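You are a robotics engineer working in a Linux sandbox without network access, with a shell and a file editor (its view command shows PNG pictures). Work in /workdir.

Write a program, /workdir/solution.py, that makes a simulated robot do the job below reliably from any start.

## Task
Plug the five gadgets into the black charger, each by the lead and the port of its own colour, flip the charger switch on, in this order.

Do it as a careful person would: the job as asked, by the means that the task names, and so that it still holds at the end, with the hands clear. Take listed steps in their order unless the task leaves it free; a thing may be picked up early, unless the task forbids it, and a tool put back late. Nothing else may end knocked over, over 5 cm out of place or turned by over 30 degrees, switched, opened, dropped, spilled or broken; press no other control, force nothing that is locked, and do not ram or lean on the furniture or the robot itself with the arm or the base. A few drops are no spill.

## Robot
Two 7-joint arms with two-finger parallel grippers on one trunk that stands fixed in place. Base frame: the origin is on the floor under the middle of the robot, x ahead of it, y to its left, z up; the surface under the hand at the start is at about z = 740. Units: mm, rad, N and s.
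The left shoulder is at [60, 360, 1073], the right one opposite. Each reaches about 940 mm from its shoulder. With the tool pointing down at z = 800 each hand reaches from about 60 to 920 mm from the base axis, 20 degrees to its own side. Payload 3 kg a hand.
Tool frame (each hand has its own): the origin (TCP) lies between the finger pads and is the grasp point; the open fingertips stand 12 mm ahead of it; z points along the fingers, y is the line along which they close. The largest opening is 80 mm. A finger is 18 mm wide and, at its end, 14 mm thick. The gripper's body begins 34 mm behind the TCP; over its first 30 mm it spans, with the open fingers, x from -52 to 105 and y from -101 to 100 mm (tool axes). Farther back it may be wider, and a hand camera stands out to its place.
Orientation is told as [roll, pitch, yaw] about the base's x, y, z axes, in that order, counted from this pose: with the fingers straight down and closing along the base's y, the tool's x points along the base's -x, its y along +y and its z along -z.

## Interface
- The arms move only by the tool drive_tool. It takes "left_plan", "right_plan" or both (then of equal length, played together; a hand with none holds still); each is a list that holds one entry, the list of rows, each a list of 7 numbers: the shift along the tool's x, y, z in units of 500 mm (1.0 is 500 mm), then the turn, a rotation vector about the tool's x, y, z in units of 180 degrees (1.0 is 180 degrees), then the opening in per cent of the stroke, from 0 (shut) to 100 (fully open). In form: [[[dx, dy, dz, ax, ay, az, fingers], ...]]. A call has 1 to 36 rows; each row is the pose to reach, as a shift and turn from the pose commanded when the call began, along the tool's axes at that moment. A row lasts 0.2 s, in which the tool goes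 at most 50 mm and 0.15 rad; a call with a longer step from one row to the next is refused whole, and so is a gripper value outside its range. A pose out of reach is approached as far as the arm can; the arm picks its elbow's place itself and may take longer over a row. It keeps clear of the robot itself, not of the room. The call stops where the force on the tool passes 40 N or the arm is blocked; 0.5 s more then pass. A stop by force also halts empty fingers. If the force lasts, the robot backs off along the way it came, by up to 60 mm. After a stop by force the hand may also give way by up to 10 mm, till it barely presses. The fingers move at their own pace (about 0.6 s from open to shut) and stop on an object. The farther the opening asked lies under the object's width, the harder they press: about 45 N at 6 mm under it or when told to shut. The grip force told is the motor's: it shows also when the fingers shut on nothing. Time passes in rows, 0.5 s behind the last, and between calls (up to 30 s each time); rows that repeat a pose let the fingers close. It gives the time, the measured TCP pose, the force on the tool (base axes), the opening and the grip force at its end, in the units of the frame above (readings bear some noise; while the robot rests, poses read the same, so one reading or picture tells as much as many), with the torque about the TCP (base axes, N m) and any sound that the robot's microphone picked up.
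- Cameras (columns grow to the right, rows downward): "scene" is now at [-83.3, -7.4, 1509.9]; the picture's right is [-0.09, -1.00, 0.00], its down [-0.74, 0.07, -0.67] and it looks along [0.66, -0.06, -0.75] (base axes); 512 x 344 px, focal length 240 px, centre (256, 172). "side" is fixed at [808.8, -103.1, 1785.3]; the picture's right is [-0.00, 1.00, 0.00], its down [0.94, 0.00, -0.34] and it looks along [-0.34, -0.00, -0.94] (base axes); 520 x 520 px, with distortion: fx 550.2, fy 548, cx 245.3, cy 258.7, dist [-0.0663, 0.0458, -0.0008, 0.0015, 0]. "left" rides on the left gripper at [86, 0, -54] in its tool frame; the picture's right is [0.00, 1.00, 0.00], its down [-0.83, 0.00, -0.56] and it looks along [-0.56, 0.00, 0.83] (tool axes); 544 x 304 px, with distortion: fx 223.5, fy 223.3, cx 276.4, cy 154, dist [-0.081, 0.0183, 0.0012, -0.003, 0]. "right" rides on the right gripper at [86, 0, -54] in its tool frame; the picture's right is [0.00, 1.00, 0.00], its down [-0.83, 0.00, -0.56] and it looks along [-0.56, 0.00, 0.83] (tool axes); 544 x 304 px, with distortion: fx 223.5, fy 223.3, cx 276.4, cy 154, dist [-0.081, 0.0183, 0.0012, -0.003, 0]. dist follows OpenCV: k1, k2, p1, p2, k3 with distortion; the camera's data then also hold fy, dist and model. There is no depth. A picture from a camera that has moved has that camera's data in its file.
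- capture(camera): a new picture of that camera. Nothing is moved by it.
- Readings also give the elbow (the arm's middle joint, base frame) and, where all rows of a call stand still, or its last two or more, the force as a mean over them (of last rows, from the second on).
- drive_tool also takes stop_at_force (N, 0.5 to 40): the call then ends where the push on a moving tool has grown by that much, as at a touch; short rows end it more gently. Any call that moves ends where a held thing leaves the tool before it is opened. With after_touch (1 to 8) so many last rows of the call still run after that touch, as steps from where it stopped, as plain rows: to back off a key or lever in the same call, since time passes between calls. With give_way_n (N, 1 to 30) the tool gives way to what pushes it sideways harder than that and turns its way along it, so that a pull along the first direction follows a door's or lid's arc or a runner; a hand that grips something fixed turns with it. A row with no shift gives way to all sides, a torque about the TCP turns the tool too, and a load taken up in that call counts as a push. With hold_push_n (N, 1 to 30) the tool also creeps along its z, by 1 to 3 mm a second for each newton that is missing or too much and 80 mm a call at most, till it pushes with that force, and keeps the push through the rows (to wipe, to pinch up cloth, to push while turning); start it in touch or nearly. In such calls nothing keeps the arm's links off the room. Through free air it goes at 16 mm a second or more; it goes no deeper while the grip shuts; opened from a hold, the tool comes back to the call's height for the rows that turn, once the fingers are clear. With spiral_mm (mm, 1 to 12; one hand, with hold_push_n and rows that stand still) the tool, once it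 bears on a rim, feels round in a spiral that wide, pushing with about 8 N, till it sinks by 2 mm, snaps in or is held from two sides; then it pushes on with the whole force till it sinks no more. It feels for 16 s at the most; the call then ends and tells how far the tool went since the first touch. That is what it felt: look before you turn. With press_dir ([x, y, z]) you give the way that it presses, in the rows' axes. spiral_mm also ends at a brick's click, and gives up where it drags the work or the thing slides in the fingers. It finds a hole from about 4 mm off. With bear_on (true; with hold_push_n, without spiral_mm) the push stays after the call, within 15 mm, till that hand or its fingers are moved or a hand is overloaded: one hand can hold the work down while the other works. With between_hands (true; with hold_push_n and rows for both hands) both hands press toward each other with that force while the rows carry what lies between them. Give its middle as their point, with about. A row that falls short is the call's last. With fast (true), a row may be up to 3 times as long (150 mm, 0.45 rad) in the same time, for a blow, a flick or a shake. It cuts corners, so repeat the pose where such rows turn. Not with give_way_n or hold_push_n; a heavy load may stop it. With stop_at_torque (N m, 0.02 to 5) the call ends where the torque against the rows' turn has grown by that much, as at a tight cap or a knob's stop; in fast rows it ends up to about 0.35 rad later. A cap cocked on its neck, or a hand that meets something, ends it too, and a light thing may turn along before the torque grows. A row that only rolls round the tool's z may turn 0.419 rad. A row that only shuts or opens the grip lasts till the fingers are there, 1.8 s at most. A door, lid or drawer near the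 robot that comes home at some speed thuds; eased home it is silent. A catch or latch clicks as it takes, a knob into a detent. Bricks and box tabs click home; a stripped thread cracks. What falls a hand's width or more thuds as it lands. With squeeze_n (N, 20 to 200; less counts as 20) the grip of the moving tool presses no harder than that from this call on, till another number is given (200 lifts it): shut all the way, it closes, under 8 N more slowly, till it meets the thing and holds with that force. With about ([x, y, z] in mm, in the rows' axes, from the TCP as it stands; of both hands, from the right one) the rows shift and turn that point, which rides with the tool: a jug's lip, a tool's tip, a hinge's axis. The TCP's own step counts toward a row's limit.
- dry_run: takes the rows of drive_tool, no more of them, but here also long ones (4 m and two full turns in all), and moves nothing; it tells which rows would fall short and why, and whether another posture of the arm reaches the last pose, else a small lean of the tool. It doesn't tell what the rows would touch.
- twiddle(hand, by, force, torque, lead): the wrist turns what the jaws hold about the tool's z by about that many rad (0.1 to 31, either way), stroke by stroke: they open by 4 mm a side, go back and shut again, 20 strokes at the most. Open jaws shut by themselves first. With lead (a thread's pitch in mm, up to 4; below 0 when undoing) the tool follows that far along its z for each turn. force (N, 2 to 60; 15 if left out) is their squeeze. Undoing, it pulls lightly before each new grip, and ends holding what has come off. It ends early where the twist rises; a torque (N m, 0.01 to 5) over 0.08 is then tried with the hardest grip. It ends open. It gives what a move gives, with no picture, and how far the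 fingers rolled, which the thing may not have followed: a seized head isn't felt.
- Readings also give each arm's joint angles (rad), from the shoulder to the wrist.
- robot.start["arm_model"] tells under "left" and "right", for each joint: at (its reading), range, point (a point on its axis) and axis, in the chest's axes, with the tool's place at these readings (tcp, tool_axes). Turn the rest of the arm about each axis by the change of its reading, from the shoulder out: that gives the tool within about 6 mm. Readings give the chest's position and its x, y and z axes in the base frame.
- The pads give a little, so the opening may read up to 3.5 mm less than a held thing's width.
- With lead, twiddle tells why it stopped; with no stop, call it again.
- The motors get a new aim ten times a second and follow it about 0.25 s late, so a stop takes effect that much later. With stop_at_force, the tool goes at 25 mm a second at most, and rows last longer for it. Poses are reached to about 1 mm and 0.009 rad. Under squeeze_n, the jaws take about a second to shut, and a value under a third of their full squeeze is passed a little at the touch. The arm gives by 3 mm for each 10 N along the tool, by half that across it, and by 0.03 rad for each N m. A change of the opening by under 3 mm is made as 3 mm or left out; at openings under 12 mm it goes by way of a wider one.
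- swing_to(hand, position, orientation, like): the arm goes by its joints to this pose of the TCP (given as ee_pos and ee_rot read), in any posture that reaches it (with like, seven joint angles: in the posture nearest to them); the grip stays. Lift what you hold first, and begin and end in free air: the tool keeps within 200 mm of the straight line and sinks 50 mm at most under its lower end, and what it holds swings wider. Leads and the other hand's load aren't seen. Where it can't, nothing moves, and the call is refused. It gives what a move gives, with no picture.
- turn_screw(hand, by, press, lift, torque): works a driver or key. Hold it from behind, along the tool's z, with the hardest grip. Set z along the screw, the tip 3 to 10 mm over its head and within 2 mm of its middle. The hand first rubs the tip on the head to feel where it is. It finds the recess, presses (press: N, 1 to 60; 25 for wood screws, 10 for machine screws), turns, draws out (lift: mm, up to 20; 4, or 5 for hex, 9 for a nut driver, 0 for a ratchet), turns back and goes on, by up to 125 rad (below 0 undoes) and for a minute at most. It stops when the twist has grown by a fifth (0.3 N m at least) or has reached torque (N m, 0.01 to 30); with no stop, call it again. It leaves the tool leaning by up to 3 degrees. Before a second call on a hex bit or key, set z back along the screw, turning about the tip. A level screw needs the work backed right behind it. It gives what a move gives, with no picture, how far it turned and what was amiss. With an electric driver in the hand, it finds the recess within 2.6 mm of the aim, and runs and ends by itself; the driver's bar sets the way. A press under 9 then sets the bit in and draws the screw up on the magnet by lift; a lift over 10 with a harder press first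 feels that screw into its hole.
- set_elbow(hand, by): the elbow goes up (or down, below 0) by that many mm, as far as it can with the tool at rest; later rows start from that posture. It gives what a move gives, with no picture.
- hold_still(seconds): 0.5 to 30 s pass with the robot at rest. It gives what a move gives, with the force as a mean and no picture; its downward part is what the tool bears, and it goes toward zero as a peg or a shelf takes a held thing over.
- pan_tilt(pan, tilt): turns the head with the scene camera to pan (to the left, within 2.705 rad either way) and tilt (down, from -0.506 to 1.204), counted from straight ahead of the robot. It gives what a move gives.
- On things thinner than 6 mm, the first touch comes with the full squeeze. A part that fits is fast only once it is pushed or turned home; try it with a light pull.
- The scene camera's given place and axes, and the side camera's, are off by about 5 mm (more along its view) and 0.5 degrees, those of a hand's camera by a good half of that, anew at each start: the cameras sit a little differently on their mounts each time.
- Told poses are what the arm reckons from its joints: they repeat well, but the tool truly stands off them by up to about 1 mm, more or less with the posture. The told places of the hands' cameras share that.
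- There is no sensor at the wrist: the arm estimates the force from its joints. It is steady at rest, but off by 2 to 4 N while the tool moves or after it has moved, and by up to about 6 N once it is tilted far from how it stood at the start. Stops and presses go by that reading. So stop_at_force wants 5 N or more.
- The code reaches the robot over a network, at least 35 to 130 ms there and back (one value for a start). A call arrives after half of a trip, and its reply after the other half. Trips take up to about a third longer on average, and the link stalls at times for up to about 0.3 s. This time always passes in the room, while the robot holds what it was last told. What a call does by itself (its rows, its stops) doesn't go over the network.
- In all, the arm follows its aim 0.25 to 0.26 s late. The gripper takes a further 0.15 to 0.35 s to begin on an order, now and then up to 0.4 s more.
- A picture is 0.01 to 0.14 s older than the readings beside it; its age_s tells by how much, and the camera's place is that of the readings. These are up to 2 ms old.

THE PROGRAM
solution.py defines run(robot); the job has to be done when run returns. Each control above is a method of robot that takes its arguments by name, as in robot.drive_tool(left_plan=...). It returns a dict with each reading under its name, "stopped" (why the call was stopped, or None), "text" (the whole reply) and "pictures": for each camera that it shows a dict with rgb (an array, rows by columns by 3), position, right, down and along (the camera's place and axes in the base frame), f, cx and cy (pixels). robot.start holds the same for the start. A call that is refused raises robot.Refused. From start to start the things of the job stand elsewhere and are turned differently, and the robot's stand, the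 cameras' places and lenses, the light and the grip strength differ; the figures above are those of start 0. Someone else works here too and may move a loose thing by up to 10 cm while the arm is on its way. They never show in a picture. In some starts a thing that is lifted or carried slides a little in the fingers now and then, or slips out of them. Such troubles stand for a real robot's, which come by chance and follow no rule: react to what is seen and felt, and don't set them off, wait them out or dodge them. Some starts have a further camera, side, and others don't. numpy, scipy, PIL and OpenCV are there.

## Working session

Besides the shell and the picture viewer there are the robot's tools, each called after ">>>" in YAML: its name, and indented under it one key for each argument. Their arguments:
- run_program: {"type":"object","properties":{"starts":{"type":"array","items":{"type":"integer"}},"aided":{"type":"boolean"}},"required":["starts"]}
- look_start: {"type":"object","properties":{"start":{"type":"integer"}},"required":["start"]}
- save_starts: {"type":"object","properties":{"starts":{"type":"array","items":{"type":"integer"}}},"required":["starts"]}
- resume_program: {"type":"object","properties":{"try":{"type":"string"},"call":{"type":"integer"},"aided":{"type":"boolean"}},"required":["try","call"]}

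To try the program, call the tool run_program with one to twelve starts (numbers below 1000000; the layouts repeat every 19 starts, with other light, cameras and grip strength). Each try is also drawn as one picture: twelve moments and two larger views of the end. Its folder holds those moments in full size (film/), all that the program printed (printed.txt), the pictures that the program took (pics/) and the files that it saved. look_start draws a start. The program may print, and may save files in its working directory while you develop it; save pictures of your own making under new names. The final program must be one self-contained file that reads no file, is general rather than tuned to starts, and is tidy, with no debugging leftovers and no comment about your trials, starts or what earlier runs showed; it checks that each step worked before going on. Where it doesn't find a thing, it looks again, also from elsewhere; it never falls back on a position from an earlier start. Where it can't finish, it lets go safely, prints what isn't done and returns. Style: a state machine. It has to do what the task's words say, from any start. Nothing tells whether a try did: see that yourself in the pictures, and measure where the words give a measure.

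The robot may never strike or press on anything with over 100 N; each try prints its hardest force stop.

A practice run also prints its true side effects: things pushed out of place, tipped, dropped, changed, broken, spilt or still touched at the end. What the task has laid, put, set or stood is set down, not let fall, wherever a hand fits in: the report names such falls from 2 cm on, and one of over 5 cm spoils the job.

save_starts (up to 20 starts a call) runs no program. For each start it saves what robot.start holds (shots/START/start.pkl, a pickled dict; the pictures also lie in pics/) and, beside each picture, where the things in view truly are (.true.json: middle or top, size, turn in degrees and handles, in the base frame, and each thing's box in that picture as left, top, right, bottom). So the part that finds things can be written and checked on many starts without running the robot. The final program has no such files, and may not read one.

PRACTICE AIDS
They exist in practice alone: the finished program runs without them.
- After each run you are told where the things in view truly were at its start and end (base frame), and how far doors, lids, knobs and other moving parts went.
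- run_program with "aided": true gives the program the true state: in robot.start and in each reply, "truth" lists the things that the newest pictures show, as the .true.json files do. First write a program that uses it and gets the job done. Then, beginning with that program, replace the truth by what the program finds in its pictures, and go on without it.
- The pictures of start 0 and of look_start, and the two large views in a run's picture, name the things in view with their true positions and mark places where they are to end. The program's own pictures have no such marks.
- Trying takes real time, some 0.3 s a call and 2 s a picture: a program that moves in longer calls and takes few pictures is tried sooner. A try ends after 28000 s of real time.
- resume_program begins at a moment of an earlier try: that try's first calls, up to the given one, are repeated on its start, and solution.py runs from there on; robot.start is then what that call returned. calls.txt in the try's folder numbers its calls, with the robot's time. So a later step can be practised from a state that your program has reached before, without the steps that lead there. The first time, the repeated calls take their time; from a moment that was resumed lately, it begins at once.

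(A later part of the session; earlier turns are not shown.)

```bash
cd /workdir && cat src/g_room.py
```

```text
# --------------------------------------------------------------------------- the room

@dataclass(frozen=True)
class Port:
    colour: str
    on_charger: bool

    def __str__(self):
        return f"the {self.colour} " + ("port of the charger" if self.on_charger else "gadget")


# The two ports of each lead; the one on the left is plugged in first.
PORTS = [Port(colour, on_charger) for colour, gadget in GADGETS.items()
         for on_charger in (gadget.side < 0, gadget.side > 0)]


def seat_in(frame):
    """The frame of a plug that is home in the port with this frame."""
    return Frame.at(frame.to_base([-PLUG_HALF, 0, PORT_HEIGHT - PLUG_AXIS]), frame.yaw)


class Chart:
    """A map of the leads on the table, as they were last seen from above."""
    CELL = 1.5

    def __init__(self, charger):
        self.frame = charger
        self.local = grid(np.arange(TABLE_FRONT + 9, 0, self.CELL),
                          np.arange(8 - TABLE_HALF, TABLE_HALF - 8, self.CELL), [3])[:, :, 0]
        self.points = charger.to_base(self.local)
        self.leads = {colour: np.zeros(self.points.shape[:2], np.float32) for colour in COLOURS}
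        self.update([], [])

    def update(self, views, screens):
        """Take each place from the view that shows it most steeply, and not at its very side."""
        least = np.full(self.points.shape[:2], 1.4)
        for view, screen in zip(views, screens):
            sight = view.origin - self.points
            slant = np.linalg.norm(sight[..., :2], axis=2) / sight[..., 2]
            shown = view.sample(~screen, self.points) > 0.9
            inner = cv2.erode(view.camera.inside.astype(np.uint8), np.ones((1, 31)), borderValue=0)
            best = shown & (view.sample(inner, self.points) > 0.9) & (slant < least)
            least[best] = slant[best]
            for colour, layer in view.cords(self.points, shown).items():
                self.leads[colour][best] = layer[best]
        self.cords = np.max(list(self.leads.values()), axis=0)
        self.bulk = self.thick(self.cords)

    @staticmethod
    def thick(layer):
        """What is left of a layer without its single cords."""
        return cv2.morphologyEx(layer, cv2.MORPH_OPEN,
                                cv2.getStructuringElement(cv2.MORPH_ELLIPSE, (7, 7)))

    def sample(self, layer, points):
        cells = ((self.frame.to_local(points) - self.local[0, 0])[..., :2] / self.CELL).round()
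        cells = cells.astype(int)
        return layer[tuple(np.moveaxis(cells.clip(0, np.subtract(layer.shape, 1)), -1, 0))]

    def others(self, colour):
        return self.cords - self.leads[colour]

    def trace(self, colour):
        """The points of a lead, without stray patches of its colour."""
        shown = cv2.blur(self.leads[colour], (2, 2)) > 0.45
        _, parts = cv2.connectedComponents(cv2.dilate(shown.astype(np.uint8), np.ones((17, 17))))
        sizes = np.bincount(parts[shown], minlength=parts.max() + 1)
        return self.points[shown & (sizes[parts] > max(40, 0.2 * sizes.max()))]

    def buried(self, colour):
        """How much of the other leads lies in gaps of a lead, and so on top of it."""
        own = self.leads[colour]
        gaps = np.max([np.minimum(np.roll(own, (i, j), (0, 1)), np.roll(own, (-i, -j), (0, 1)))
                       for i in range(8) for j in range(-7, 8)], axis=0)
        return float(np.sum((gaps > 0.5) & (self.others(colour) > 0.5)))

    def distance_to_others(self, colour, points):
        others = cv2.blur(self.others(colour), (3, 3)) > 0.5
        distances = cv2.distanceTransform((~others).astype(np.uint8), cv2.DIST_L2, 3)
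        return self.sample(distances, points) * self.CELL

    def clutter(self, colour, points, spread=21):
        """How much of the leads lies around points; the given colour counts less."""
        layer = cv2.GaussianBlur(self.cords - 0.75 * self.leads[colour], (0, 0), spread / self.CELL)
        return self.sample(layer, points)


class Room:
    """What is known of the things on the table, and the space that they take."""

    def __init__(self):
        self.table = 740.0
        self.charger = None
        self.gadgets = {}
        self.backed = {}
        self.sockets = {}
        self.queue = list(FIRST_LEADS)
        self.plugged = set()
        self.chart = None

    def things(self):
        """For each thing its frame and its boxes, the plugs in it included."""
        things = {colour: (frame, GADGETS[colour].boxes) for colour, frame in self.gadgets.items()}
        if self.charger:
            things.update(charger=(self.charger, CHARGER), batten=(self.charger, (BATTEN,)))
        for port in self.plugged:
            name, v = ("charger", self.sockets[port.colour]) if port.on_charger else (port.colour, 0)
            frame, boxes = things[name]
            things[name] = frame, boxes + (tuple(np.add(SEATED_PLUG, (0, 0, v, v, 0, 0))),)
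        return things

    def frame(self, port):
        if port.on_charger:
            return self.charger.shifted(dv=self.sockets[port.colour])
        return self.gadgets[port.colour]

    def seat(self, port):
        return seat_in(self.frame(port))

    def slot(self, colour, v, gap=0.0):
        """The frame of a gadget that stands with its back to the batten."""
        return self.charger.shifted(BATTEN[0] - GADGETS[colour].depth - gap, v)

    def stance(self, colour):
        """A gadget's gap to the batten, the v of its back, and its turn."""
        frame = self.gadgets[colour]
        u, v, _ = self.charger.to_local(frame.to_base([GADGETS[colour].depth, 0, 0]))
        return BATTEN[0] - u, v, wrap(frame.yaw - self.charger.yaw)

    def has_plug(self, colour):
        return Port(colour, False) in self.plugged

    def is_backed(self, colour):
        """Whether a gadget still stands where it was felt to meet the batten."""
        frame, felt = self.gadgets[colour], self.backed.get(colour)
        return felt is not None and frame.distance(felt) < 7 and abs(wrap(frame.yaw - felt.yaw)) < 6

    def clearance(self, points, radii=0.0, without=()):
        """How far balls stay from the nearest thing; below zero if they are in it."""
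        radii = np.broadcast_to(radii, len(points))
        low = points[:, 2] - radii < self.table + 250
        points, radii, least = points[low], radii[low], 30.0
        for name, (frame, boxes) in self.things().items():
            if name in without:
                continue
            local, limits = frame.to_local(points), np.reshape(boxes, (-1, 3, 2))
            near = (np.maximum(limits[..., 0].min(axis=0) - local, local - limits[..., 1].max(axis=0))
                    .max(axis=1) - radii < least)
            if near.any():
                out = np.maximum(limits[:, None, :, 0] - local[near],
                                 local[near] - limits[:, None, :, 1])
                distance = np.linalg.norm(out.clip(0), axis=2) + out.max(axis=2).clip(None, 0)
                least = min(least, float((distance - radii[near]).min()))
        return least

    def hand_clearance(self, arm, poses, opening, without=(), fingers=True):
        path = poses[:1] + between(poses, 20, 10)
        points, radii = map(np.concatenate, zip(*[arm.balls(pose, opening, fingers)
                                                  for pose in path]))
        lowest = min(np.min(hand_points(0)[1] @ pose.rotation[2]) + pose.z for pose in path)
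        return min(self.clearance(points, radii, without), lowest - self.table - 8)

    def gadget_clearance(self, colour, frames, without=()):
        points = np.vstack([frame.to_base(GADGETS[colour].points) for frame in frames])
        return self.clearance(points, without=(colour, *without))

    def screen(self, view, point=None, without=()):
        """Mask of what the fingers and the things cover; with a point, only of those things
        that may stand in front of it."""
        solids = []
        for name, (frame, boxes) in self.things().items():
            for limits in boxes[name in without:]:
                if point is not None and name not in without:
                    ends = frame.to_local([view.origin, point])[:, :2]
                    if ((ends < limits[0:4:2]).all(axis=0) | (ends > limits[1:4:2]).all(axis=0)).any():
                        continue
                if limits[1] > 0 or point is None:
                    solids.append(frame.to_base(box(*limits)))
        return view.cover(solids, grow=1) | ~view.clear

    def fit_gadget(self, views, colour, frame, reaches=(10, 5, 2, 1)):
        """Fit a gadget from a guess. Keeps the fit, and returns the share that is confirmed."""
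        self.gadgets[colour] = frame
        middle = frame.to_base([GADGETS[colour].depth / 2, 0, 0])
        screens = [self.screen(view, middle, (colour,)) for view in views]
        self.gadgets[colour], confirmed = fit_outline(views, frame, [GADGETS[colour].base], colour,
                                                      screens, reaches)
        return confirmed

    def in_sight(self, views, colour):
        """Whether any of the views has a good part of a gadget's place in sight, from near by."""
        frame = self.gadgets[colour]
        face = frame.to_base(grid([0], np.linspace(-30, 30, 7), np.linspace(5, 40, 5))[0])
        return any(abs(view.origin[1] - frame.y) < 280
                   and view.sample(~self.screen(view, frame.origin, (colour,)), face).mean() > 0.8
                   for view in views)

    def still_there(self, views, colour):
        """Whether a gadget stands where it was. If it has only shifted, its frame follows."""
        known = self.gadgets[colour]
        confirmed = self.fit_gadget(views, colour, known, (8, 4, 2))
        fit = self.gadgets[colour]
        if confirmed < 0.5 or (fit.distance(known) < 6 and abs(wrap(fit.yaw - known.yaw)) < 5):
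            self.gadgets[colour] = known
        return confirmed >= 0.5

    def find_gadgets(self, views):
        """Find the gadgets that aren't where they were. Returns those that aren't found; they keep
        their last places."""
        known = dict(self.gadgets)
        lost = [colour for colour in COLOURS if not (colour in known and self.still_there(views, colour))]
        places = grid(np.arange(350, 1080, 6), np.arange(-700, 700, 6), [self.table])[:, :, 0]
        peaks = {}
        for colour in lost:
            votes, looks = 0, 1
            for view, height in itertools.product(views, (12, 40)):
                paint = cv2.morphologyEx(view.paint[colour], cv2.MORPH_OPEN, np.ones((4, 4)))
                votes = votes + view.sample(paint * view.clear, places + height * UP)
                looks = looks + view.sample(view.clear, places + height * UP)
            votes, peaks[colour] = cv2.blur(votes / looks, (9, 9)), []
            for _ in range(3):
                middle = places.reshape(-1, 3)[np.argmax(votes)]
                votes[np.linalg.norm(places - middle, axis=2) < 100] = 0
                peaks[colour].append(Frame.at(middle, 0).shifted(-GADGETS[colour].depth / 2))
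            self.gadgets[colour] = peaks[colour][0]
        lost = [colour for colour in lost if self.search_gadget(views, colour, peaks[colour]) < 0.35]
        self.gadgets.update({colour: known[colour] for colour in lost if colour in known})
        return lost

    def search_gadget(self, views, colour, places):
        """Fit a gadget from guesses around its likely places, and keep the best."""
        half, fits = GADGETS[colour].depth / 2, []
        for rough, (du, dv) in itertools.product(places, ((0, 0), (18, 0), (-18, 0), (0, 18), (0, -18))):
            for turn in (-28, 0, 28):
                self.fit_gadget(views, colour, rough.shifted(half + du, dv, turn).shifted(-half),
                                (14, 8, 4))
                fits.append((self.fit_gadget(views, colour, self.gadgets[colour], (3, 1.5)),
                             self.gadgets[colour]))
            confirmed, self.gadgets[colour] = max(fits, key=lambda fit: fit[0])
            if confirmed > 0.55:
                break
        return confirmed

    def read_rings(self, view):
        """Learn the v of the charger's port of each colour. True if all the rings show clearly."""
        angles = np.linspace(0, 2 * np.pi, 12, endpoint=False)
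        ring = np.column_stack([0 * angles, 9 * np.cos(angles), 9 * np.sin(angles) + PORT_HEIGHT])
        points = self.charger.to_base(ring + np.outer(SOCKETS, [0, 1, 0])[:, None])
        shares = np.array([view.sample(view.paint[colour], points).mean(axis=1) for colour in COLOURS])
        colours, order = linear_sum_assignment(shares, maximize=True)
        if np.sum(shares[colours, order] > 0.3) >= 4:
            self.sockets = dict(zip(COLOURS, SOCKETS[order]))
        return bool(self.sockets)

    def plugs_in(self, view, colour, centre, radius):
        """The plugs that lie on the table near a point, as (score, frame), where the chart has a
        lead of their colour."""
        chart, body = self.chart, grid(np.arange(-24, 11, 2), (-2, 0, 2), [3])
        own = chart.leads[colour] - chart.others(colour)
        return [(score, frame) for score, frame
                in find_plugs(view, PLUG_PAINT[colour], self.screen(view), centre, radius)
                if score > 0.55 and chart.sample(own, frame.to_base(body)).mean() > 0.05]

    def chart_leads(self, views, afresh=False):
        if afresh:
            self.chart = Chart(self.charger)
        self.chart.update(views, [self.screen(view) for view in views])

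    def loose_plugs(self, views, colour):
        """The frames of as many plugs on the table as are still to go in, if they show."""
        middle = self.charger.to_base([TABLE_FRONT / 2, 0, 0])
        plugs = distinct([plug for view in views
                          for plug in self.plugs_in(view, colour, middle, TABLE_HALF)])
        return [frame for _, frame in plugs[:2 - len(self.anchors(colour))]]

    def at_edge(self, points):
        u, v, _ = self.charger.to_local(points).T
        return (u < TABLE_FRONT + 15) | (np.abs(v) > TABLE_HALF - 15)

    def lane(self, colour):
        """The frame of the bend of a lead in its lane, or in the next one that is free."""
        side = GADGETS[colour].side
        row = [other for other in self.queue[::-1] + [colour] if GADGETS[other].side == side]
        return self.charger.shifted(*LANES[side][row.index(colour)])

    def enqueue(self, colour):
        """Give a lead its turn before the others of its side, which wait farther out."""
        if colour not in self.queue:
            self.queue.insert(len(FIRST_LEADS), colour)

    def in_lane(self, colour, play):
        u, v, _ = self.lane(colour).to_local(self.chart.trace(colour)).T
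        return len(u) > 0 and np.mean((np.abs(v) < play) & (u < HALF_LEAD[colour] + 110)) > 0.85

    def lane_clutter(self, colour):
        """How much of the other leads lies in a lead's lane."""
        points = self.lane(colour).to_base(grid(np.arange(-20, HALF_LEAD[colour] + 40, 2),
                                                np.arange(-40, 41, 2), [0]))
        return self.chart.sample(self.chart.others(colour), points).mean()

    def anchors(self, colour):
        """The frames of the ports in which a lead is plugged."""
        return [self.frame(port) for port in self.plugged if port.colour == colour]

    def plug_share(self, view, port):
        """How much of the place of a port's plug has its colour, or None if the place is hidden."""
        points = self.seat(port).to_base(grid(np.arange(-20, -1, 2), (-2.5, 0, 2.5), [PLUG_AXIS]))
        paint = PLUG_PAINT[port.colour]
        shown = view.sample(view.clear & ~view.foreign(paint), points) > 0.9
        return view.sample(view.paint[paint], points)[shown].mean() if shown.mean() > 0.4 else None

    def lamp_lit(self, view):
        """Whether the charger's lamp stands out from the black around it."""
        steps = np.arange(-9, 9.1, 0.5)
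        light = view.sample(view.rgb[..., 1] * view.clear,
                            self.charger.to_base(LAMP + grid(steps, steps, [0])[:, :, 0]))
        return np.percentile(light, 98) > 1.6 * np.median(light) + 30
```

```bash
cd /workdir && cat src/h_plan.py
```

```text
# --------------------------------------------------------------------------- planning

PLUG_OPENING, PUSH_OPENING = 24.0, 36.0
PUSH_LEAN, PUSH_HEIGHT = 40.0, 38.0
PUSH_TIP = 12 * np.sin(np.radians(PUSH_LEAN)) + 9 * np.cos(np.radians(PUSH_LEAN))
LAYING_RUN, CORD = 80.0, 4.0
PORT_SIGHTS = ((-70, 0, 130), (-50, 0, 66), (-60, 22, 95), (-60, -22, 95), (-95, 0, 80))


@dataclass(frozen=True)
class Grasp:
    """How the hand stands to a plug: its angles, and how far along the plug and above the
    table the fingertips are. Fingers that come down askew turn the plug as they shut."""
    lean: float
    roll: float = 0.0
    turn: float = 0.0
    along: float = -5.0
    lift: float = 1.0
    skew: float = 0.0

    @cached_property
    def tips(self):
        half = PLUG_OPENING / 2 + 14
        return box(-9, 9, -half, half, 12, 12) @ Pose(0, 0, 0, self.turn, self.lean,
                                                      self.roll).rotation.T

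    def ground(self, near, far=27):
        """Points under the fingers, within these distances from the plug's middle line."""
        across = np.arange(near, far, 1.5)
        return Frame(self.along, 0, 0, self.skew).to_base(
            grid(np.arange(-10, 11, 2), np.r_[-across, across], [3]).reshape(-1, 3))

    def pose(self, plug):
        (u, v, _), spot = self.tips.mean(axis=0), plug.shifted(self.along, turn=self.skew)
        return Pose.at(spot.to_base([-u, -v, self.lift - self.tips[:, 2].min()]),
                       spot.yaw + self.turn, self.lean, self.roll)


FIRM_GRASPS = [Grasp(24), Grasp(28, along=-8), Grasp(17)]
ANY_GRASPS = [Grasp(lean, roll, turn, along, skew=skew) for skew in (0, 20, -20)
              for roll in (0, 10, -10) for turn in (0, 180) for lean in (15, 0, 28) for along in (-3, 4, -10)]
CORD_GRASPS = [Grasp(lean, 0, turn, 0, 0.3) for lean in (0, 15, 28) for turn in (0, 180)]


class Planner:
    """Finds moves that the arms can make without touching what they shouldn't."""

    def __init__(self, room, arms):
        self.room, self.arms = room, arms

    def nearer_first(self, point):
        return sorted(self.arms, key=lambda arm: -arm.side * point[1])

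    def fits(self, arm, poses, opening, margin, **options):
        return (max(map(arm.strain, poses)) < 0.994
                and self.room.hand_clearance(arm, poses, opening, **options) >= margin)

    def fitting(self, arm, poses, opening, margin=12):
        return [pose for pose in poses if self.fits(arm, [pose], opening, margin)]

    def routes(self, arm, goal, opening):
        """Free paths to a pose, the shortest first."""
        room, ends = self.room, [arm.aim, arm.wound(goal)]
        margin = min([11] + [room.hand_clearance(arm, [pose], opening) for pose in ends]) - 1
        front = room.charger.x if room.charger else np.inf
        paths = {}
        for height, back in itertools.product((0, 130, 200, 290), (-np.inf, 110, 170)):
            limit = front - back if back > 0 else np.inf
            paths[tuple(replace(pose.at_least(room.table + height), x=min(pose.x, limit))
                        for pose in ends)] = None
        for path in sorted(([ends[0], *middle, ends[1]] for middle in paths),
                           key=lambda path: len(between(path, 10, 90))):
            if (max(map(arm.stretch, path[1:])) < max(0.994, arm.stretch(arm.aim) + 0.001)
                    and room.hand_clearance(arm, path, opening) >= margin):
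                yield path[1:]

    def drift(self, colour):
        """The v at which a push brings a gadget to the batten, and how far it can be steered."""
        gap, v, turn = self.room.stance(colour)
        return v + max(gap, 0) * np.tan(np.radians(turn / 2)), 0.15 * gap + 4 if gap > -8 else -1

    def slots(self):
        """For each gadget the v at which it is to be backed: all in a row beside the charger, as
        near as can be to where a push brings them, with more room for those that are carried."""
        room, slots = self.room, {}
        for side in (1, -1):
            row = sorted((colour for colour in COLOURS if side * GADGETS[colour].side > 0),
                         key=HALF_LEAD.get)
            natural, play = np.transpose([self.drift(colour) for colour in row])
            halves = np.array([GADGETS[colour].width / 2 + 2 for colour in row])
            packed = CHARGER[2][3] + 2 * np.cumsum(halves) - halves
            spare = BATTEN[3] - 28 - packed[-1]
            weights = np.array([5.0 if room.is_backed(colour) else 1.0 for colour in row])
            weights[(play < 0) | (side * natural < packed - play)] = 0.05
            gaps, _ = nnls(np.tri(len(row)) * weights[:, None],
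                           np.clip(side * natural - packed, 0, spare) * weights)
            gaps = np.append(gaps, spare - gaps.sum())
            for k, colour in enumerate(row):
                if abs(packed[k] + gaps[:k + 1].sum() - side * natural[k]) > max(play[k], 0):
                    margin = min(28, (gaps[k] + gaps[k + 1]) / 2)
                    gaps[k:k + 2] += np.clip(0, margin - gaps[k], gaps[k + 1] - margin) * np.array([1, -1])
                slots[colour] = side * (packed[k] + gaps[:k + 1].sum())
        return slots

    def gadget_sights(self, arm, colour):
        frame = self.room.gadgets[colour]
        return self.fitting(arm, [
            Pose.at(Frame.at(frame.origin, yaw).to_base(point), yaw, lean)
            for yaw in (frame.yaw, 0) for point, lean in (
                ((-85, 0, 150), 0), ((-70, 0, 200), -5), ((-60, 0, 260), -15), ((-150, 0, 260), 0))], 80)

    def stages(self, colour, v):
        """Where a gadget may be set down: before its slot or, on the way, behind the batten."""
        room = self.room
        gaps = [8, 20] + [BATTEN[0] - BATTEN[1] - GADGETS[colour].depth - 5] * int(
            room.stance(colour)[0] < -8)
        frames = [room.slot(colour, v, gap) for gap in gaps]
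        if abs(room.stance(colour)[1] - v) < 4 and abs(room.stance(colour)[2]) < 4:
            return frames[:1] if frames[0].distance(room.gadgets[colour]) > 8 else []
        return frames

    def push(self, arm, colour, v):
        """Poses in which the fingertips push a gadget's face toward its slot, as far as its
        neighbours leave room for the hand, and about how far it then still has to go."""
        room, depth = self.room, GADGETS[colour].depth
        natural, play = self.drift(colour)
        if abs(v - natural) > play:
            return None
        backs = [frame.shifted(depth) for frame in (room.gadgets[colour], room.slot(colour, v))]
        backs = [Pose.at(back.origin, back.yaw) for back in backs]
        frames = [Frame.at(back.position, back.yaw).shifted(-depth)
                  for back in backs[:1] + between(backs, 4, 2)]
        if room.gadget_clearance(colour, frames, without=("batten",)) < -2:
            return None
        poses = [Pose.at(frame.to_base([-PUSH_TIP, 0, PUSH_HEIGHT]), frame.yaw, PUSH_LEAN)
                 for frame in [frames[0].shifted(-12)] + frames]
        poses.insert(0, poses[0].moved(40 * UP - 20 * heading(poses[0].yaw)))
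        clear = list(itertools.takewhile(
            lambda pose: self.fits(arm, [pose], PUSH_OPENING, 2, without=(colour,)), poses))
        return (clear, 4 * (len(poses) - len(clear))) if len(clear) >= min(len(poses), 6) else None

    def carry(self, arm, colour, goal):
        """Poses in which a gadget is approached from above, gripped, carried and set down."""
        gadget, start = GADGETS[colour], self.room.gadgets[colour]
        for hold_yaw, lean, flip in itertools.product(
                gadget.hold_yaws, (0, 12, -12, 24, -24, 28, 34, 40), (0, 180)):
            grip = arm.wound(Pose.at(start.to_base(gadget.hold), start.yaw + hold_yaw + flip, lean))
            turn = goal.yaw - start.yaw + gadget.hold_yaws[0] - hold_yaw
            end = Pose.at(goal.to_base(gadget.hold), grip.yaw + turn, lean)
            if all(self.fits(arm, [pose.moved(45 * UP), pose], 80, 2, without=without)
                   for pose, without in ((grip, ()), (end, (colour,)))):
                if path := self.carrying_path(arm, colour, grip, end, goal):
                    return [grip.moved(45 * UP), grip] + path
        return None

    def carrying_path(self, arm, colour, grip, end, goal):
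        """A path with one corner on which the hand and the gadget in it stay clear: the lowest
        with ample room, or else with the most."""
        def clearance(*poses):
            return self.room.gadget_clearance(colour, [
                self.held(colour, pose, goal.yaw - end.yaw) for pose in between(poses, 8, 5)])

        corners = [end] + [
            replace(grip, x=grip.x + ahead * (end.x - grip.x), y=y + wide,
                    yaw=grip.yaw + turned * (end.yaw - grip.yaw))
            for wide in (0, -20, 20) for ahead, y in ((0, end.y), (1, grip.y), (0.35, end.y))
            for turned in (1, 0.5, 0)]
        options = []
        for lift, corner in itertools.product((16, 56, 70), corners):
            path = [pose.moved(lift * UP) for pose in (grip, corner, end)]
            at_ends = min(clearance(path[0], path[0]), clearance(path[2], path[2]))
            if at_ends > -2 and clearance(path[2], end) > 0:
                room = clearance(*path)
                if room > min(4, at_ends) - 1 and self.fits(arm, path, 80, 3, without=(colour,)):
                    options.append((room, path + [end]))
                    if room > min(14, at_ends) - 1:
                        break
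        return max(options, key=lambda option: option[0])[1] if options else None

    @staticmethod
    def held(colour, pose, turn):
        """The frame of a gadget in the hand, which it is turned from by this much."""
        yaw = pose.yaw + turn
        return Frame.at(pose.position - Frame(0, 0, 0, yaw).to_base(GADGETS[colour].hold), yaw)

    def can_take(self, arm, grasp, plug):
        pose = grasp.pose(plug)
        return arm.stretch(pose) > 0.33 and self.fits(arm, [pose.moved(50 * UP), pose], PLUG_OPENING, 3)

    def can_insert(self, arm, grasp, port):
        seat = self.room.seat(port)
        home = grasp.pose(seat)
        return self.fits(arm, [grasp.pose(seat.shifted(-25)), home,
                               home.moved(-45 * home.rotation[:, 2])], PLUG_OPENING, 1.5)

    def takers(self, port):
        """The arms that can put a plug in a port."""
        return [arm for arm in self.arms if any(self.can_insert(arm, firm, port) for firm in FIRM_GRASPS)]

    def firm_grasp(self, arm, plug, port):
        """A grasp in which an arm can take a plug and put it in a port, or None."""
        seat = self.room.seat(port)
        for grasp in FIRM_GRASPS:
            turn = arm.wound(grasp.pose(plug)).yaw - arm.wound(grasp.pose(seat)).yaw
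            if (abs(turn) < 150 and self.can_insert(arm, grasp, port)
                    and self.can_take(arm, grasp, plug)):
                return grasp
        return None

    def has_room(self, grasp, plug):
        """Whether the fingers come down clear of other plugs."""
        chart = self.room.chart
        return chart.sample(chart.bulk, plug.to_base(grasp.ground(13, 31))).mean() < 0.01

    def loose_grasps(self, arm, plug):
        """Grasps in which an arm can move a plug; those with the least cord under the fingers
        first. The fingers shut above any cord."""
        chart, options = self.room.chart, []
        for grasp in filter(partial(self.has_room, plug=plug), ANY_GRASPS):
            cords = chart.sample(chart.cords, plug.to_base(grasp.ground(10))).mean()
            turn = arm.wound(grasp.pose(plug)).yaw - arm.wound(grasp.pose(self.room.charger)).yaw
            options.append((200 * cords + 2 * abs(grasp.roll) + 0.7 * abs(grasp.skew)
                            + 0.2 * grasp.turn + 0.5 * max(abs(turn) - 180, 0),
                            replace(grasp, lift=CORD + 0.3) if cords > 0.02 else grasp))
        return (grasp for _, grasp in sorted(options, key=lambda option: option[0])
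                if self.can_take(arm, grasp, plug))

    def lies_free(self, plug):
        """Whether no lead lies across a plug or where the fingers have to go."""
        chart = self.room.chart

        def covered(points):
            return np.sum(chart.sample(chart.cords, plug.to_base(points)) > 0.5) > 2

        return self.has_room(FIRM_GRASPS[0], plug) and not (covered(FIRM_GRASPS[0].ground(10.5)) or all(
            covered(grid(np.arange(-20, 27, 1.5), (10.5 * side, 12 * side), [3])) for side in (-1, 1)))

    def plug_sights(self, arm, plug):
        """Poses from which a place on the table shows well; those that cramp the arm come last."""
        poses = [Pose.at(plug.origin + ahead * heading(yaw) + height * UP, yaw, lean)
                 for ahead, height, lean in ((45, 80, -5), (45, 130, -10), (10, 110, 10), (70, 250, -25))
                 for yaw in (plug.yaw, plug.yaw + 180, 0)]
        poses.sort(key=lambda pose: abs(arm.twist(pose)) > 145 or arm.stretch(pose) < 0.34)
        return self.fitting(arm, poses, PLUG_OPENING, 8)

    def within_lead(self, colour, frame):
        return all(frame.distance(anchor) < 2 * HALF_LEAD[colour] - 120
                   for anchor in self.room.anchors(colour))

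    def resting_places(self, port, point, run):
        """Clear places for a plug with a run of its cord behind it, the best first. A hand can put
        the plug in its port from there even if its lead turns it somewhat."""
        room, options = self.room, []
        places = room.charger.to_base(
            grid(np.arange(-290, -79, 15), np.arange(-360, 331, 15), [0]).reshape(-1, 3))
        costs = (4000 * room.chart.clutter(port.colour, places)
                 + 0.25 * np.linalg.norm(places - room.frame(port).origin, axis=1))
        for yaw in (-55, -30, 0, 30, 55):
            ways = places - run * heading(yaw) - point
            bends = np.abs(wrap(np.degrees(np.arctan2(ways[:, 1], ways[:, 0])) - yaw))
            options += [(cost, Frame.at(place, yaw)) for cost, place in zip(
                costs + 0.15 * np.linalg.norm(ways, axis=1) + 0.2 * bends, places)]
        takers = self.takers(port)
        for _, place in sorted(options, key=lambda option: option[0]):
            behind, turned = place.shifted(-run), [place.shifted(turn=turn) for turn in (-35, 35)]
            if (room.charger.to_local(behind.origin)[0] > TABLE_FRONT + 20
                    and self.within_lead(port.colour, place) and self.within_lead(port.colour, behind)
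                    and any(all(taker.strain(FIRM_GRASPS[1].pose(frame)) < 0.97 for frame in turned)
                            and all(self.firm_grasp(taker, frame, port) for frame in turned)
                            for taker in takers)):
                yield place

    def resting_place(self, arm, grasp, plug, port):
        """Where the hand can lay a plug that it holds, or None."""
        return next((place for place in self.resting_places(port, plug.origin, LAYING_RUN)
                     if self.can_take(arm, grasp, place)
                     and self.can_take(arm, grasp, place.shifted(-LAYING_RUN))), None)

    def loose_points(self, colour):
        """The points of a lead, except where it hangs from a port."""
        points = self.room.chart.trace(colour)
        for anchor in self.room.anchors(colour):
            u, v, _ = anchor.to_local(points).T
            points = points[(u < -110) | (np.abs(v) > 35)]
        return points

    def hiding_place(self, colour, turn):
        """Where a plug that doesn't show may be: by turns where its lead is nearest to the table's
        edge or the gadgets, and where it is thickest."""
        chart, points = self.room.chart, self.loose_points(colour)
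        u, v, _ = chart.frame.to_local(points).T
        score = np.max([TABLE_FRONT - u, np.abs(v) - TABLE_HALF, u - 10], axis=0)
        if turn % 2 and not self.room.at_edge(points).any():
            score = chart.sample(cv2.blur(chart.leads[colour], (11, 11)), points)
        return points[np.argmax(score)] if len(points) else None

    def runs(self, colour, ends):
        """Points of a lead, and how far along it each is from the nearest of some ends."""
        points = self.loose_points(colour)[::2]
        if not len(points):
            return points, np.zeros(0)
        hops = np.linalg.norm(points[:, None] - points, axis=2)
        starts = [np.argmin(np.linalg.norm(points - end, axis=1)) for end in ends]
        return points, dijkstra(hops + 2 * (hops - 12).clip(0), indices=starts, min_only=True)

    def cord_spots(self, colour, points, runs, best, play):
        """Where a cord can be pinched alone, within some play of the best run from its end: the
        frames along the cord with their runs, the best first. They keep well away from leads that
        are plugged in, for those may run on unseen beneath it."""
        chart, yaws, flaws = self.room.chart, range(-90, 90, 15), []
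        for yaw in yaws:
            on, beside = (points[:, None] + Frame(0, 0, 0, yaw).to_base(offsets) * [1, 1, 0]
                          for offsets in (grid(np.arange(-9, 10, 3), [0], [0]).reshape(-1, 3),
                                          CORD_GRASPS[0].ground(8)))
            flaws.append(100 * (1 - chart.sample(chart.leads[colour], on).mean(axis=1))
                         + 900 * chart.sample(chart.cords + 2 * chart.bulk, beside).mean(axis=1))
        flaw, turn = np.min(flaws, axis=0), np.argmin(flaws, axis=0)
        room = chart.distance_to_others(colour, points)
        usable = ((np.abs(runs - best) < play) & (flaw < 160) & (room > (26 if self.room.plugged else 12))
                  & (chart.frame.to_local(points)[:, 0] > TABLE_FRONT + 18))
        order, spots = np.argsort(np.abs(runs - best) + 4 * (35 - room).clip(0) + flaw), []
        for k in order[usable[order]]:
            spot = Frame(*points[k, :2], self.room.table, yaws[turn[k]])
            if all(spot.distance(other) > 11 for other, _ in spots):
                spots.append((spot, runs[k]))
        return spots

    def hoists(self, arm, spot, end, length, goal, way, tether=lambda pose: pose):
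        """Grasps and paths by which a cord, pinched at a spot, is peeled off the table till a
        length of it hangs free, and is laid out again, pointing a way, with the pinch at a goal."""
        def arc(pose, foot):
            return [tether(pose.moved((1 - np.cos(angle)) * (foot - pose.position) * [1, 1, 0]
                                      + np.sin(angle) * (length + spare) * UP))
                    for angle, spare in zip(np.radians([25, 55, 90]), (-30, -15, 35))]

        def hangs_clear(start, stop):
            points = np.linspace((start.position + stop.position) / 2, stop.position, 12)
            return all(self.room.clearance(points * [1, 1, 0] + (self.room.table + z) * UP, 45) > 0
                       for z in (45, 120, 195))

        for grasp in CORD_GRASPS if self.plug_sights(arm, spot) else ():
            first, last = (arm.wound(grasp.pose(frame)) for frame in (spot, goal))
            if abs(first.yaw - last.yaw) > 170 or not self.can_take(arm, grasp, spot):
                continue
            ups = [arc(first, spot.origin + share * (end - spot.origin)) for share in (0.9, 0.5, 0.1)]
            downs = [arc(last, goal.origin + run * length * heading(way))[::-1]
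                     + [tether(last.moved(15 * UP))] for run in (1.0, 0.85, 0.7)]
            paths = (up + down for down in downs if self.fits(arm, down, 80, 3) for up in ups
                     if hangs_clear(up[-1], down[0]) and self.fits(arm, [first] + up + down, 0, 3))
            if path := next(paths, None):
                yield grasp, spot, path

    def middle_lane(self, arm, colour):
        """The lane within an arm's reach in which a lead has its plugs on clear ground before the
        charger."""
        charger, length = self.room.charger, HALF_LEAD[colour] - 15
        places = grid(np.arange(-215, -169, 15), np.arange(-165, 81, 15), [0]).reshape(-1, 3)
        costs = (8000 * self.room.chart.clutter(colour, charger.to_base(places), 33)
                 + np.linalg.norm((places - [-185, -60, 0]) * [1, 0.5, 0], axis=1)
                 + [1000 * (arm.stretch(Pose.at(top)) > 0.96)
                    for top in charger.to_base(places + (length + 75) * UP)])
        u, v, _ = places[np.argmin(costs)]
        return charger.shifted(u, v, -np.degrees(np.arccos((u + 255) / length))).shifted(-length)

    def lane_hoists(self, arm, colour, plugs, lane):
        """Ways to lift a whole lead by its bend and lay it in a lane. There are none if the bend
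        stands on edge, for it would then hook round a finger."""
        half, plugs = HALF_LEAD[colour] + 13, [plug.origin for plug in plugs]
        points, runs = self.runs(colour, plugs)
        bend = points[np.abs(runs - min(runs.max(initial=0), half)) < 50]
        if len(bend) < 10 or (np.linalg.eigvalsh(np.cov(bend[:, :2].T))[0] < 6.5 ** 2
                              and not self.room.at_edge(bend).any()):
            return
        for spot, run in self.cord_spots(colour, points, runs, half, 130):
            across = lane.shifted(turn=-np.copysign(90, spot.to_local(points.mean(axis=0))[1]))
            yield from self.hoists(arm, spot, np.mean(plugs, axis=0), half + abs(half - run) + 15,
                                   across, lane.yaw)

    def end_hoists(self, arm, port, end, turn):
        """Ways to lift a plug by its cord and lay it in the open, by turns from farther along the
        cord. If it hangs over the table's edge, all that doesn't show of the cord hangs with it."""
        room, colour, length = self.room, port.colour, 2 * HALF_LEAD[port.colour] - 40
        places = list(itertools.islice(self.resting_places(port, end, 100), 0, 40, 8))
        spots = self.cord_spots(colour, *self.runs(colour, [end]), 70 + 45 * (turn % 3), 200)
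        anchors = room.anchors(colour)
        for (spot, run), place in itertools.product(spots, places):
            if anchors and room.at_edge(end):
                run = max(run, length - spot.distance(anchors[0]))
            along = place.shifted(PLUG_HALF - run - 30, turn=180 * (spot.to_local(end)[0] < 0))
            if room.charger.to_local(along.origin)[0] > TABLE_FRONT + 15:
                yield from self.hoists(arm, spot, end, run + 30, along, place.yaw,
                                       partial(self.tethered, anchors, length - run))

    @staticmethod
    def tethered(anchors, length, pose):
        """A pose, drawn in as far as a cord of some length from the anchors requires."""
        for anchor in anchors:
            rise = min(pose.z - anchor.z, 0.85 * length)
            out = (pose.position - anchor.origin) * [1, 1, 0]
            out *= min(1, np.sqrt(length ** 2 - rise ** 2) / np.linalg.norm(out))
            pose = pose.moved(anchor.origin + out + rise * UP - pose.position)
        return pose

    def switch_presses(self):
        """Arms and poses in which the shut fingers touch only the switch's far end, the best first."""
        point, options = self.room.charger.to_base(SWITCH + [10, 0, 2]), []
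        for arm, yaw, lean in itertools.product(self.arms, (0, -15, -30, -45, -60, -75, -90, 90),
                                                (-24, -12, 12, 18, 24, 32, 40)):
            pose = Pose(0, 0, 0, yaw, lean)
            tips = box(-9, 9, -14, 14, 12, 12) @ pose.rotation.T
            tips = tips[tips[:, 2] < tips[:, 2].min() + 1]
            pose = pose.moved(point - tips[tips[:, 0] < tips[:, 0].min() + 1].mean(axis=0))
            path = [pose.moved(30 * UP), pose.moved(-5 * UP)]
            room = self.room.hand_clearance(arm, path, 0, fingers=False)
            if arm.strain(pose) < 0.98 and room > 0:
                options.append((0.1 * abs(lean) + 20 * arm.strain(pose) - min(room, 15), arm, pose))
        return [option[1:] for option in sorted(options, key=lambda option: option[0])]
```

```bash
cd /workdir && sed -n 1,330p src/i_job.py
```

```text
# --------------------------------------------------------------------------- the job

class Trouble(Exception):
    """A step didn't work; the hand lets go and the room is looked at anew."""


class Job:
    """The state machine. Each state does its step, checks it, and returns the next state."""
    MAX_STEPS, MAX_SETBACKS = 400, 30

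    def __init__(self, robot):
        self.robot, self.room, self.sounds = robot, Room(), Counter()
        self.arms = [Arm(robot, hand, self.sounds) for hand in HANDS]
        self.plan = Planner(self.room, self.arms)
        self.setbacks, self.times_laid = Counter(), Counter()
        self.unsorted, self.homes = [-1, 1], {}
        self.subject = None
        self.resting_height = None
        self.switched_on = False

    def run(self):
        state = self.survey
        for _ in range(self.MAX_STEPS):
            try:
                state = state()
            except (Trouble, self.robot.Refused) as trouble:
                state = self.setback(self.subject, trouble, self.recover)
            if state is None or sum(self.setbacks.values()) > self.MAX_SETBACKS:
                break
        self.finish()

    def setback(self, subject, what, state):
        print(what)
        self.setbacks[subject] += 1
        return state

    # ---- moving about

    def move(self, *poses, **options):
        """Follow a path; gently if what the hand holds could catch on a lead that is plugged in."""
        if self.resting_height is not None and self.room.plugged:
            options.setdefault("stop_at_force", 20)
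        if not self.arm.move(*poses, **options):
            raise Trouble(f"The {self.arm.hand} hand was stopped on its way.")

    def go(self, *goals, opening=None, step=45.0):
        """Take the working arm on a free path to the first of the poses that it can reach. The
        tool only leans out beyond the line of the forearm with the elbow aside, for then the
        wrist can turn over."""
        arm = self.arm
        if not goals:
            raise Trouble("There is no room for the hand.")
        if arm.bend(goals[0]) < 6 and arm.elbow_aside < 130:
            arm.raise_elbow(-60)
        for halfway, by in ((False, 0), (False, -80), (False, 300), (True, 300), (False, -80)):
            if halfway:
                yaw = (arm.aim.yaw + arm.wound(goals[0]).yaw) / 2
                self.travel([Pose.at(arm.aim.position + [ahead, 0, 60], yaw) for ahead in (0, 70, -70)],
                            opening, step)
            if by:
                arm.raise_elbow(by)
            if self.travel(goals, opening, step):
                return
        raise Trouble(f"The {arm.hand} hand has no free path.")

    def travel(self, goals, opening, step):
        arm = self.arm
        for goal in goals:
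            for path in self.plan.routes(arm, goal, arm.opening if opening is None else opening):
                if arm.reaches(*path):
                    self.move(*path, opening=opening, step=step, rest=1)
                    arm.reckon()
                    return True
        return False

    def look_from(self, *poses, **options):
        self.go(*poses, **options)
        return self.arm.look()

    def park(self):
        """Take the working arm up and out to its side, in the plain posture. With the wrist turned
        over it only gets up by leaning more, and close to the trunk it may only get free by a swing."""
        arm = self.arm
        pose = Pose(590, arm.side * 500, 1080)
        if np.linalg.norm(arm.aim.position - pose.position) > 10:
            high = [replace(arm.aim, x=arm.aim.x - back, lean=arm.aim.lean + lean).at_least(1070)
                    for lean in (0, 25, 45) for back in (0, 70, 140)]
            try:
                self.go(pose, *high, opening=80)
            except Trouble:
                if arm.aim.x > 430:
                    raise
                arm.swing_to(Pose(430, arm.side * 300, 1080))
        if np.linalg.norm(arm.aim.position - pose.position) > 10 or arm.contortion > 0.6:
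            arm.swing_to(pose)

    def work_with(self, arm):
        if arm is not self.arm or arm.contortion > 1.15:
            self.park()
            self.arm = arm

    def let_go(self):
        """Set down whatever the hand holds, open it and draw it back."""
        arm = self.arm
        if self.resting_height is not None and arm.width > 0.5:
            arm.move(replace(arm.aim, z=self.resting_height), step=4, stop_at_force=10)
        self.resting_height = None
        if arm.opening == 0:
            arm.grip(PLUG_OPENING if arm.width < 20 else 80)
        arm.move(arm.aim.moved(-45 * arm.aim.rotation[:, 2]), step=15)

    # ---- states: finding things

    def survey(self):
        """Find the charger and the gadgets, each time from somewhat different places."""
        room, views, self.subject = self.room, [], "survey"
        shift = min(self.setbacks["survey"], 1) * 50 * heading(137 * self.setbacks["survey"])
        for arm in (self.arm, *self.arms):
            self.arm = arm
            self.park()
        for arm in self.arms:
            self.work_with(arm)
            poses = (Pose(560, arm.side * 380, 1010), Pose(700, arm.side * 260, 1030, 0, -15),
                     Pose(560, arm.side * 250, 1030, 0, -35), Pose(580, arm.side * 30, 1010))
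            own = [self.look_from(pose.moved(shift * [0.4, 1, 0]), pose, opening=80) for pose in poses]
            if not (arm.camera.mount.any() or calibrate(own)):
                return self.setback("survey", "The fingers don't show clearly.", self.survey)
            views += own[1:]
        room.charger = room.charger or find_charger(views, room.table)
        if room.charger is None:
            return self.setback("survey", "The charger isn't found.", self.survey)
        if missing := [colour for colour in room.find_gadgets(views) if not room.has_plug(colour)]:
            return self.setback("survey", f"Gadgets not found: {', '.join(missing)}.", self.survey)
        return self.arrange

    def recover(self):
        self.let_go()
        return self.survey

    def sight_gadget(self, colour):
        """Look at a gadget from close by."""
        view = self.look_from(*self.plan.gadget_sights(self.arm, colour), opening=80)
        if self.room.fit_gadget([view], colour, self.room.gadgets[colour]) < 0.4:
            raise Trouble(f"The {colour} gadget isn't where it was.")

    # ---- states: backing the gadgets

    def unbacked(self):
        """The gadgets that don't stand in their slots. One with its plug in is left alone, unless
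        it keeps the hands from a port."""
        room, plan, slots = self.room, self.plan, self.plan.slots()

        def in_place(colour):
            gap, v, turn = room.stance(colour)
            if room.has_plug(colour):
                return (gap < 15 and abs(turn) < 10 or self.setbacks[colour, "arrange"]
                        or all(map(plan.takers, set(PORTS) - room.plugged)))
            return room.is_backed(colour) and abs(v - slots[colour]) < 8

        return [colour for colour in COLOURS if not in_place(colour)]

    def arrange(self):
        """Choose the next gadget to back against the batten, and the way to do it."""
        room, plan, slots = self.room, self.plan, self.plan.slots()
        todo = [(colour, arm) for colour in self.unbacked()
                for arm in plan.nearer_first(room.gadgets[colour].origin)]
        if not todo:
            return self.choose if room.sockets else self.identify
        pushes = [(self.setbacks[colour, "push"], push[1] > 0,
                   arm is not plan.nearer_first(room.gadgets[colour].origin)[0],
                   arm is not self.arm, push[1] - room.stance(colour)[0], colour, arm)
                  for colour, arm in todo if self.setbacks[colour, "push"] % 3 < 2
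                  and (push := plan.push(arm, colour, slots[colour]))]
        if pushes:
            return partial(self.push, *min(pushes, key=lambda push: push[:5])[5:])
        for colour, arm in sorted(todo, key=lambda job: (room.stance(job[0])[0] < -8,
                                                         -abs(plan.drift(job[0])[0] - slots[job[0]]))):
            if any(plan.carry(arm, colour, goal) for goal in plan.stages(colour, slots[colour])):
                return partial(self.carry, colour, arm)
        colour = todo[0][0]
        return self.setback((colour, "arrange"), f"The {colour} gadget can't be brought to the batten.",
                            self.survey)

    def push(self, colour, arm):
        """Push a gadget back with the fingertips, which also turns it square."""
        room, self.subject = self.room, (colour, "push")
        self.work_with(arm)
        self.sight_gadget(colour)
        push = self.plan.push(arm, colour, self.plan.slots()[colour])
        if push is None or colour not in self.unbacked():
            return self.arrange
        (above, start, *path), left = push
        forward, gap = heading(path[-1].yaw), room.stance(colour)[0]
        self.go(above, opening=PUSH_OPENING)
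        self.move(start, step=15)
        arm.move(*path, step=4, stop_at_force=12)
        felt = (not left and (arm.measured.position - path[-1].position) @ forward > -9
                and arm.press(path[-1], forward, lead=3.5, limit=10) < 10)
        here = arm.measured
        room.gadgets[colour] = Frame(here.x, here.y, room.table, here.yaw).shifted(PUSH_TIP)
        self.move(arm.aim.moved(-15 * forward), arm.aim.moved(40 * UP - 35 * forward), step=15)
        self.sight_gadget(colour)
        if felt and room.stance(colour)[0] < 9 and abs(room.stance(colour)[2]) < 5:
            room.backed[colour] = room.gadgets[colour]
        elif room.stance(colour)[0] > gap - 6:
            return self.setback(self.subject, f"The {colour} gadget didn't slide.", self.arrange)
        return self.arrange

    def carry(self, colour, arm):
        """Lift a gadget a little and set it down in or nearer to its slot. If it meets anything,
        put it back."""
        plan, self.subject = self.plan, (colour, "carry")
        self.work_with(arm)
        self.sight_gadget(colour)
        goal, poses = next(((goal, poses) for goal in plan.stages(colour, plan.slots()[colour])
                            if (poses := plan.carry(arm, colour, goal))), (None, None))
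        if poses is None:
            return self.arrange
        above, grip, *path, end = poses
        self.go(above, opening=80)
        self.move(grip, step=5, stop_at_force=10)
        arm.grip(0)
        if abs(arm.width - GADGETS[colour].hold_width) > 8:
            raise Trouble(f"The fingers didn't get the {colour} gadget.")
        self.resting_height = grip.z
        self.move(path[0], step=8)
        if not (arm.move(*path[1:], step=8, stop_at_force=12) and self.set_down(end)):
            if arm.width < 2:
                raise Trouble(f"The {colour} gadget slipped from the fingers.")
            way = path[:1] + between(path, 8, 3)
            done = np.argmin([np.linalg.norm(pose.position - arm.aim.position) for pose in way])
            self.move(*way[done::-1], step=8)
            self.set_down(grip)
            self.setback(self.subject, f"The {colour} gadget met something on its way.", None)
        self.room.gadgets[colour] = replace(plan.held(colour, arm.aim, goal.yaw - end.yaw),
                                            z=self.room.table)
        self.resting_height = None
        arm.grip(80)
        self.move(arm.aim.moved(45 * UP), step=15)
        self.setbacks[colour, "push"] += -self.setbacks[colour, "push"] % 3
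        self.sight_gadget(colour)
        return self.arrange

    def set_down(self, pose):
        """Lower what the hand holds till it touches. False if that is well above the table."""
        self.arm.move(pose.moved(-2 * UP), step=3, stop_at_force=9)
        return self.arm.measured.z < pose.z + 18

    def identify(self):
        """Look at the charger from the front to learn the colour of each port."""
        charger, self.subject = self.room.charger, "rings"
        point = [-70, 0, 130] + min(self.setbacks["rings"], 1) * 25 * heading(137 * self.setbacks["rings"])
        poses = [Pose.at(charger.to_base(point + [u, 0, 0]), charger.yaw, 15) for u in (0, -30)]
        if not self.room.read_rings(self.look_from(*poses, opening=80)):
            return self.setback("rings", "The colours of the charger's ports don't show.", self.identify)
        return self.choose

    # ---- states: sorting the leads

    def overview(self):
        """Chart the leads on the working hand's side, after a setback from other places, and see
        that the gadgets there haven't moved."""
        room, side, setbacks = self.room, self.arm.side, sum(self.setbacks.values())
        poses = [Pose.at(room.charger.to_base([-105, side * v, 290])
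                         + min(setbacks, 1) * 25 * heading(137 * setbacks), 0, -27) for v in (340, 30)]
        poses.sort(key=lambda pose: abs(pose.y - self.arm.aim.y))
        views = [self.look_from(*[pose.moved([-k, k * side, 0]) for k in (0, 25, 50, 80)], opening=80)
                 for pose in poses]
        if not all(room.still_there(views, colour) for colour in COLOURS
                   if room.in_sight(views, colour) and not room.has_plug(colour)):
            raise Trouble("A gadget isn't where it was.")
        room.chart_leads(views, afresh=True)
        return views

    def sort(self):
        """Choose the next lead to lay in a lane, the uppermost first. Waiting there, it is clear
        of the others and won't come under a lead that is plugged in before it."""
        room, side, self.subject = self.room, self.unsorted[0], "leads"
        self.work_with(self.arms[side > 0])
        views = self.overview()
        if self.unbacked():
            return self.arrange
        row, tries = [colour for colour in COLOURS if GADGETS[colour].side == side], self.times_laid
        todo = [colour for colour in row if tries[colour] < 6 and not (
            colour in room.queue and room.in_lane(colour, 70 + 20 * tries[colour]))]
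        if not todo:
            for colour in row:
                room.enqueue(colour)
            self.unsorted.remove(side)
            return self.choose
        colour = min(todo, key=lambda colour: room.chart.buried(colour) + 100 * room.lane_clutter(colour)
                     + 10 * tries[colour])
        return partial(self.shelve, colour, room.loose_plugs(views, colour))

    def shelve(self, colour, plugs):
        """Lift a lead by its bend and lay it in its lane. Where the bend can't be taken, first
        draw one end aside."""
        plan, port, self.subject = self.plan, self.next_port(colour), (colour, "lane")
        self.times_laid[colour] += 1
        if plugs and self.hoist(partial(plan.lane_hoists, colour=colour, plugs=plugs,
                                        lane=self.room.lane(colour))):
            self.room.enqueue(colour)
            return self.sort
        for plug in sorted(plugs, key=lambda plug: plug.x + 100 * (not plan.lies_free(plug))):
            if any(plan.loose_grasps(self.arm, plug)) and plan.plug_sights(self.arm, plug):
                return partial(self.pick, port, plug, self.arm)
        return partial(self.tow, port, plugs[0] if plugs else None)

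    def hoist(self, ways):
        """Move a lead by its cord, in the first of the planned ways that an arm can follow after
        a closer look. False if there is none, or the fingers miss the cord. They let it go just
        over the table and open wide, so that it doesn't stay hooked on one of them."""
        arms = sorted(self.arms, key=lambda arm: arm is not self.arm)
        arm, (_, spot, _) = next(((arm, way) for arm in arms for way in ways(arm)), (None, [None] * 3))
        if arm is None:
            return False
        self.work_with(arm)
        self.sight_table(spot)
        for grasp, spot, path in itertools.islice(ways(arm), 24):
            if arm.reaches(arm.wound(grasp.pose(spot)), *path):
                held = self.pinch(grasp, spot) < 2 and 0.5 < arm.width < 6
                if held:
                    self.move(*path[:4], step=22, rest=4)
                    self.move(*path[4:], step=15)
                    arm.grip(80)
                    self.resting_height = None
                self.let_go()
```

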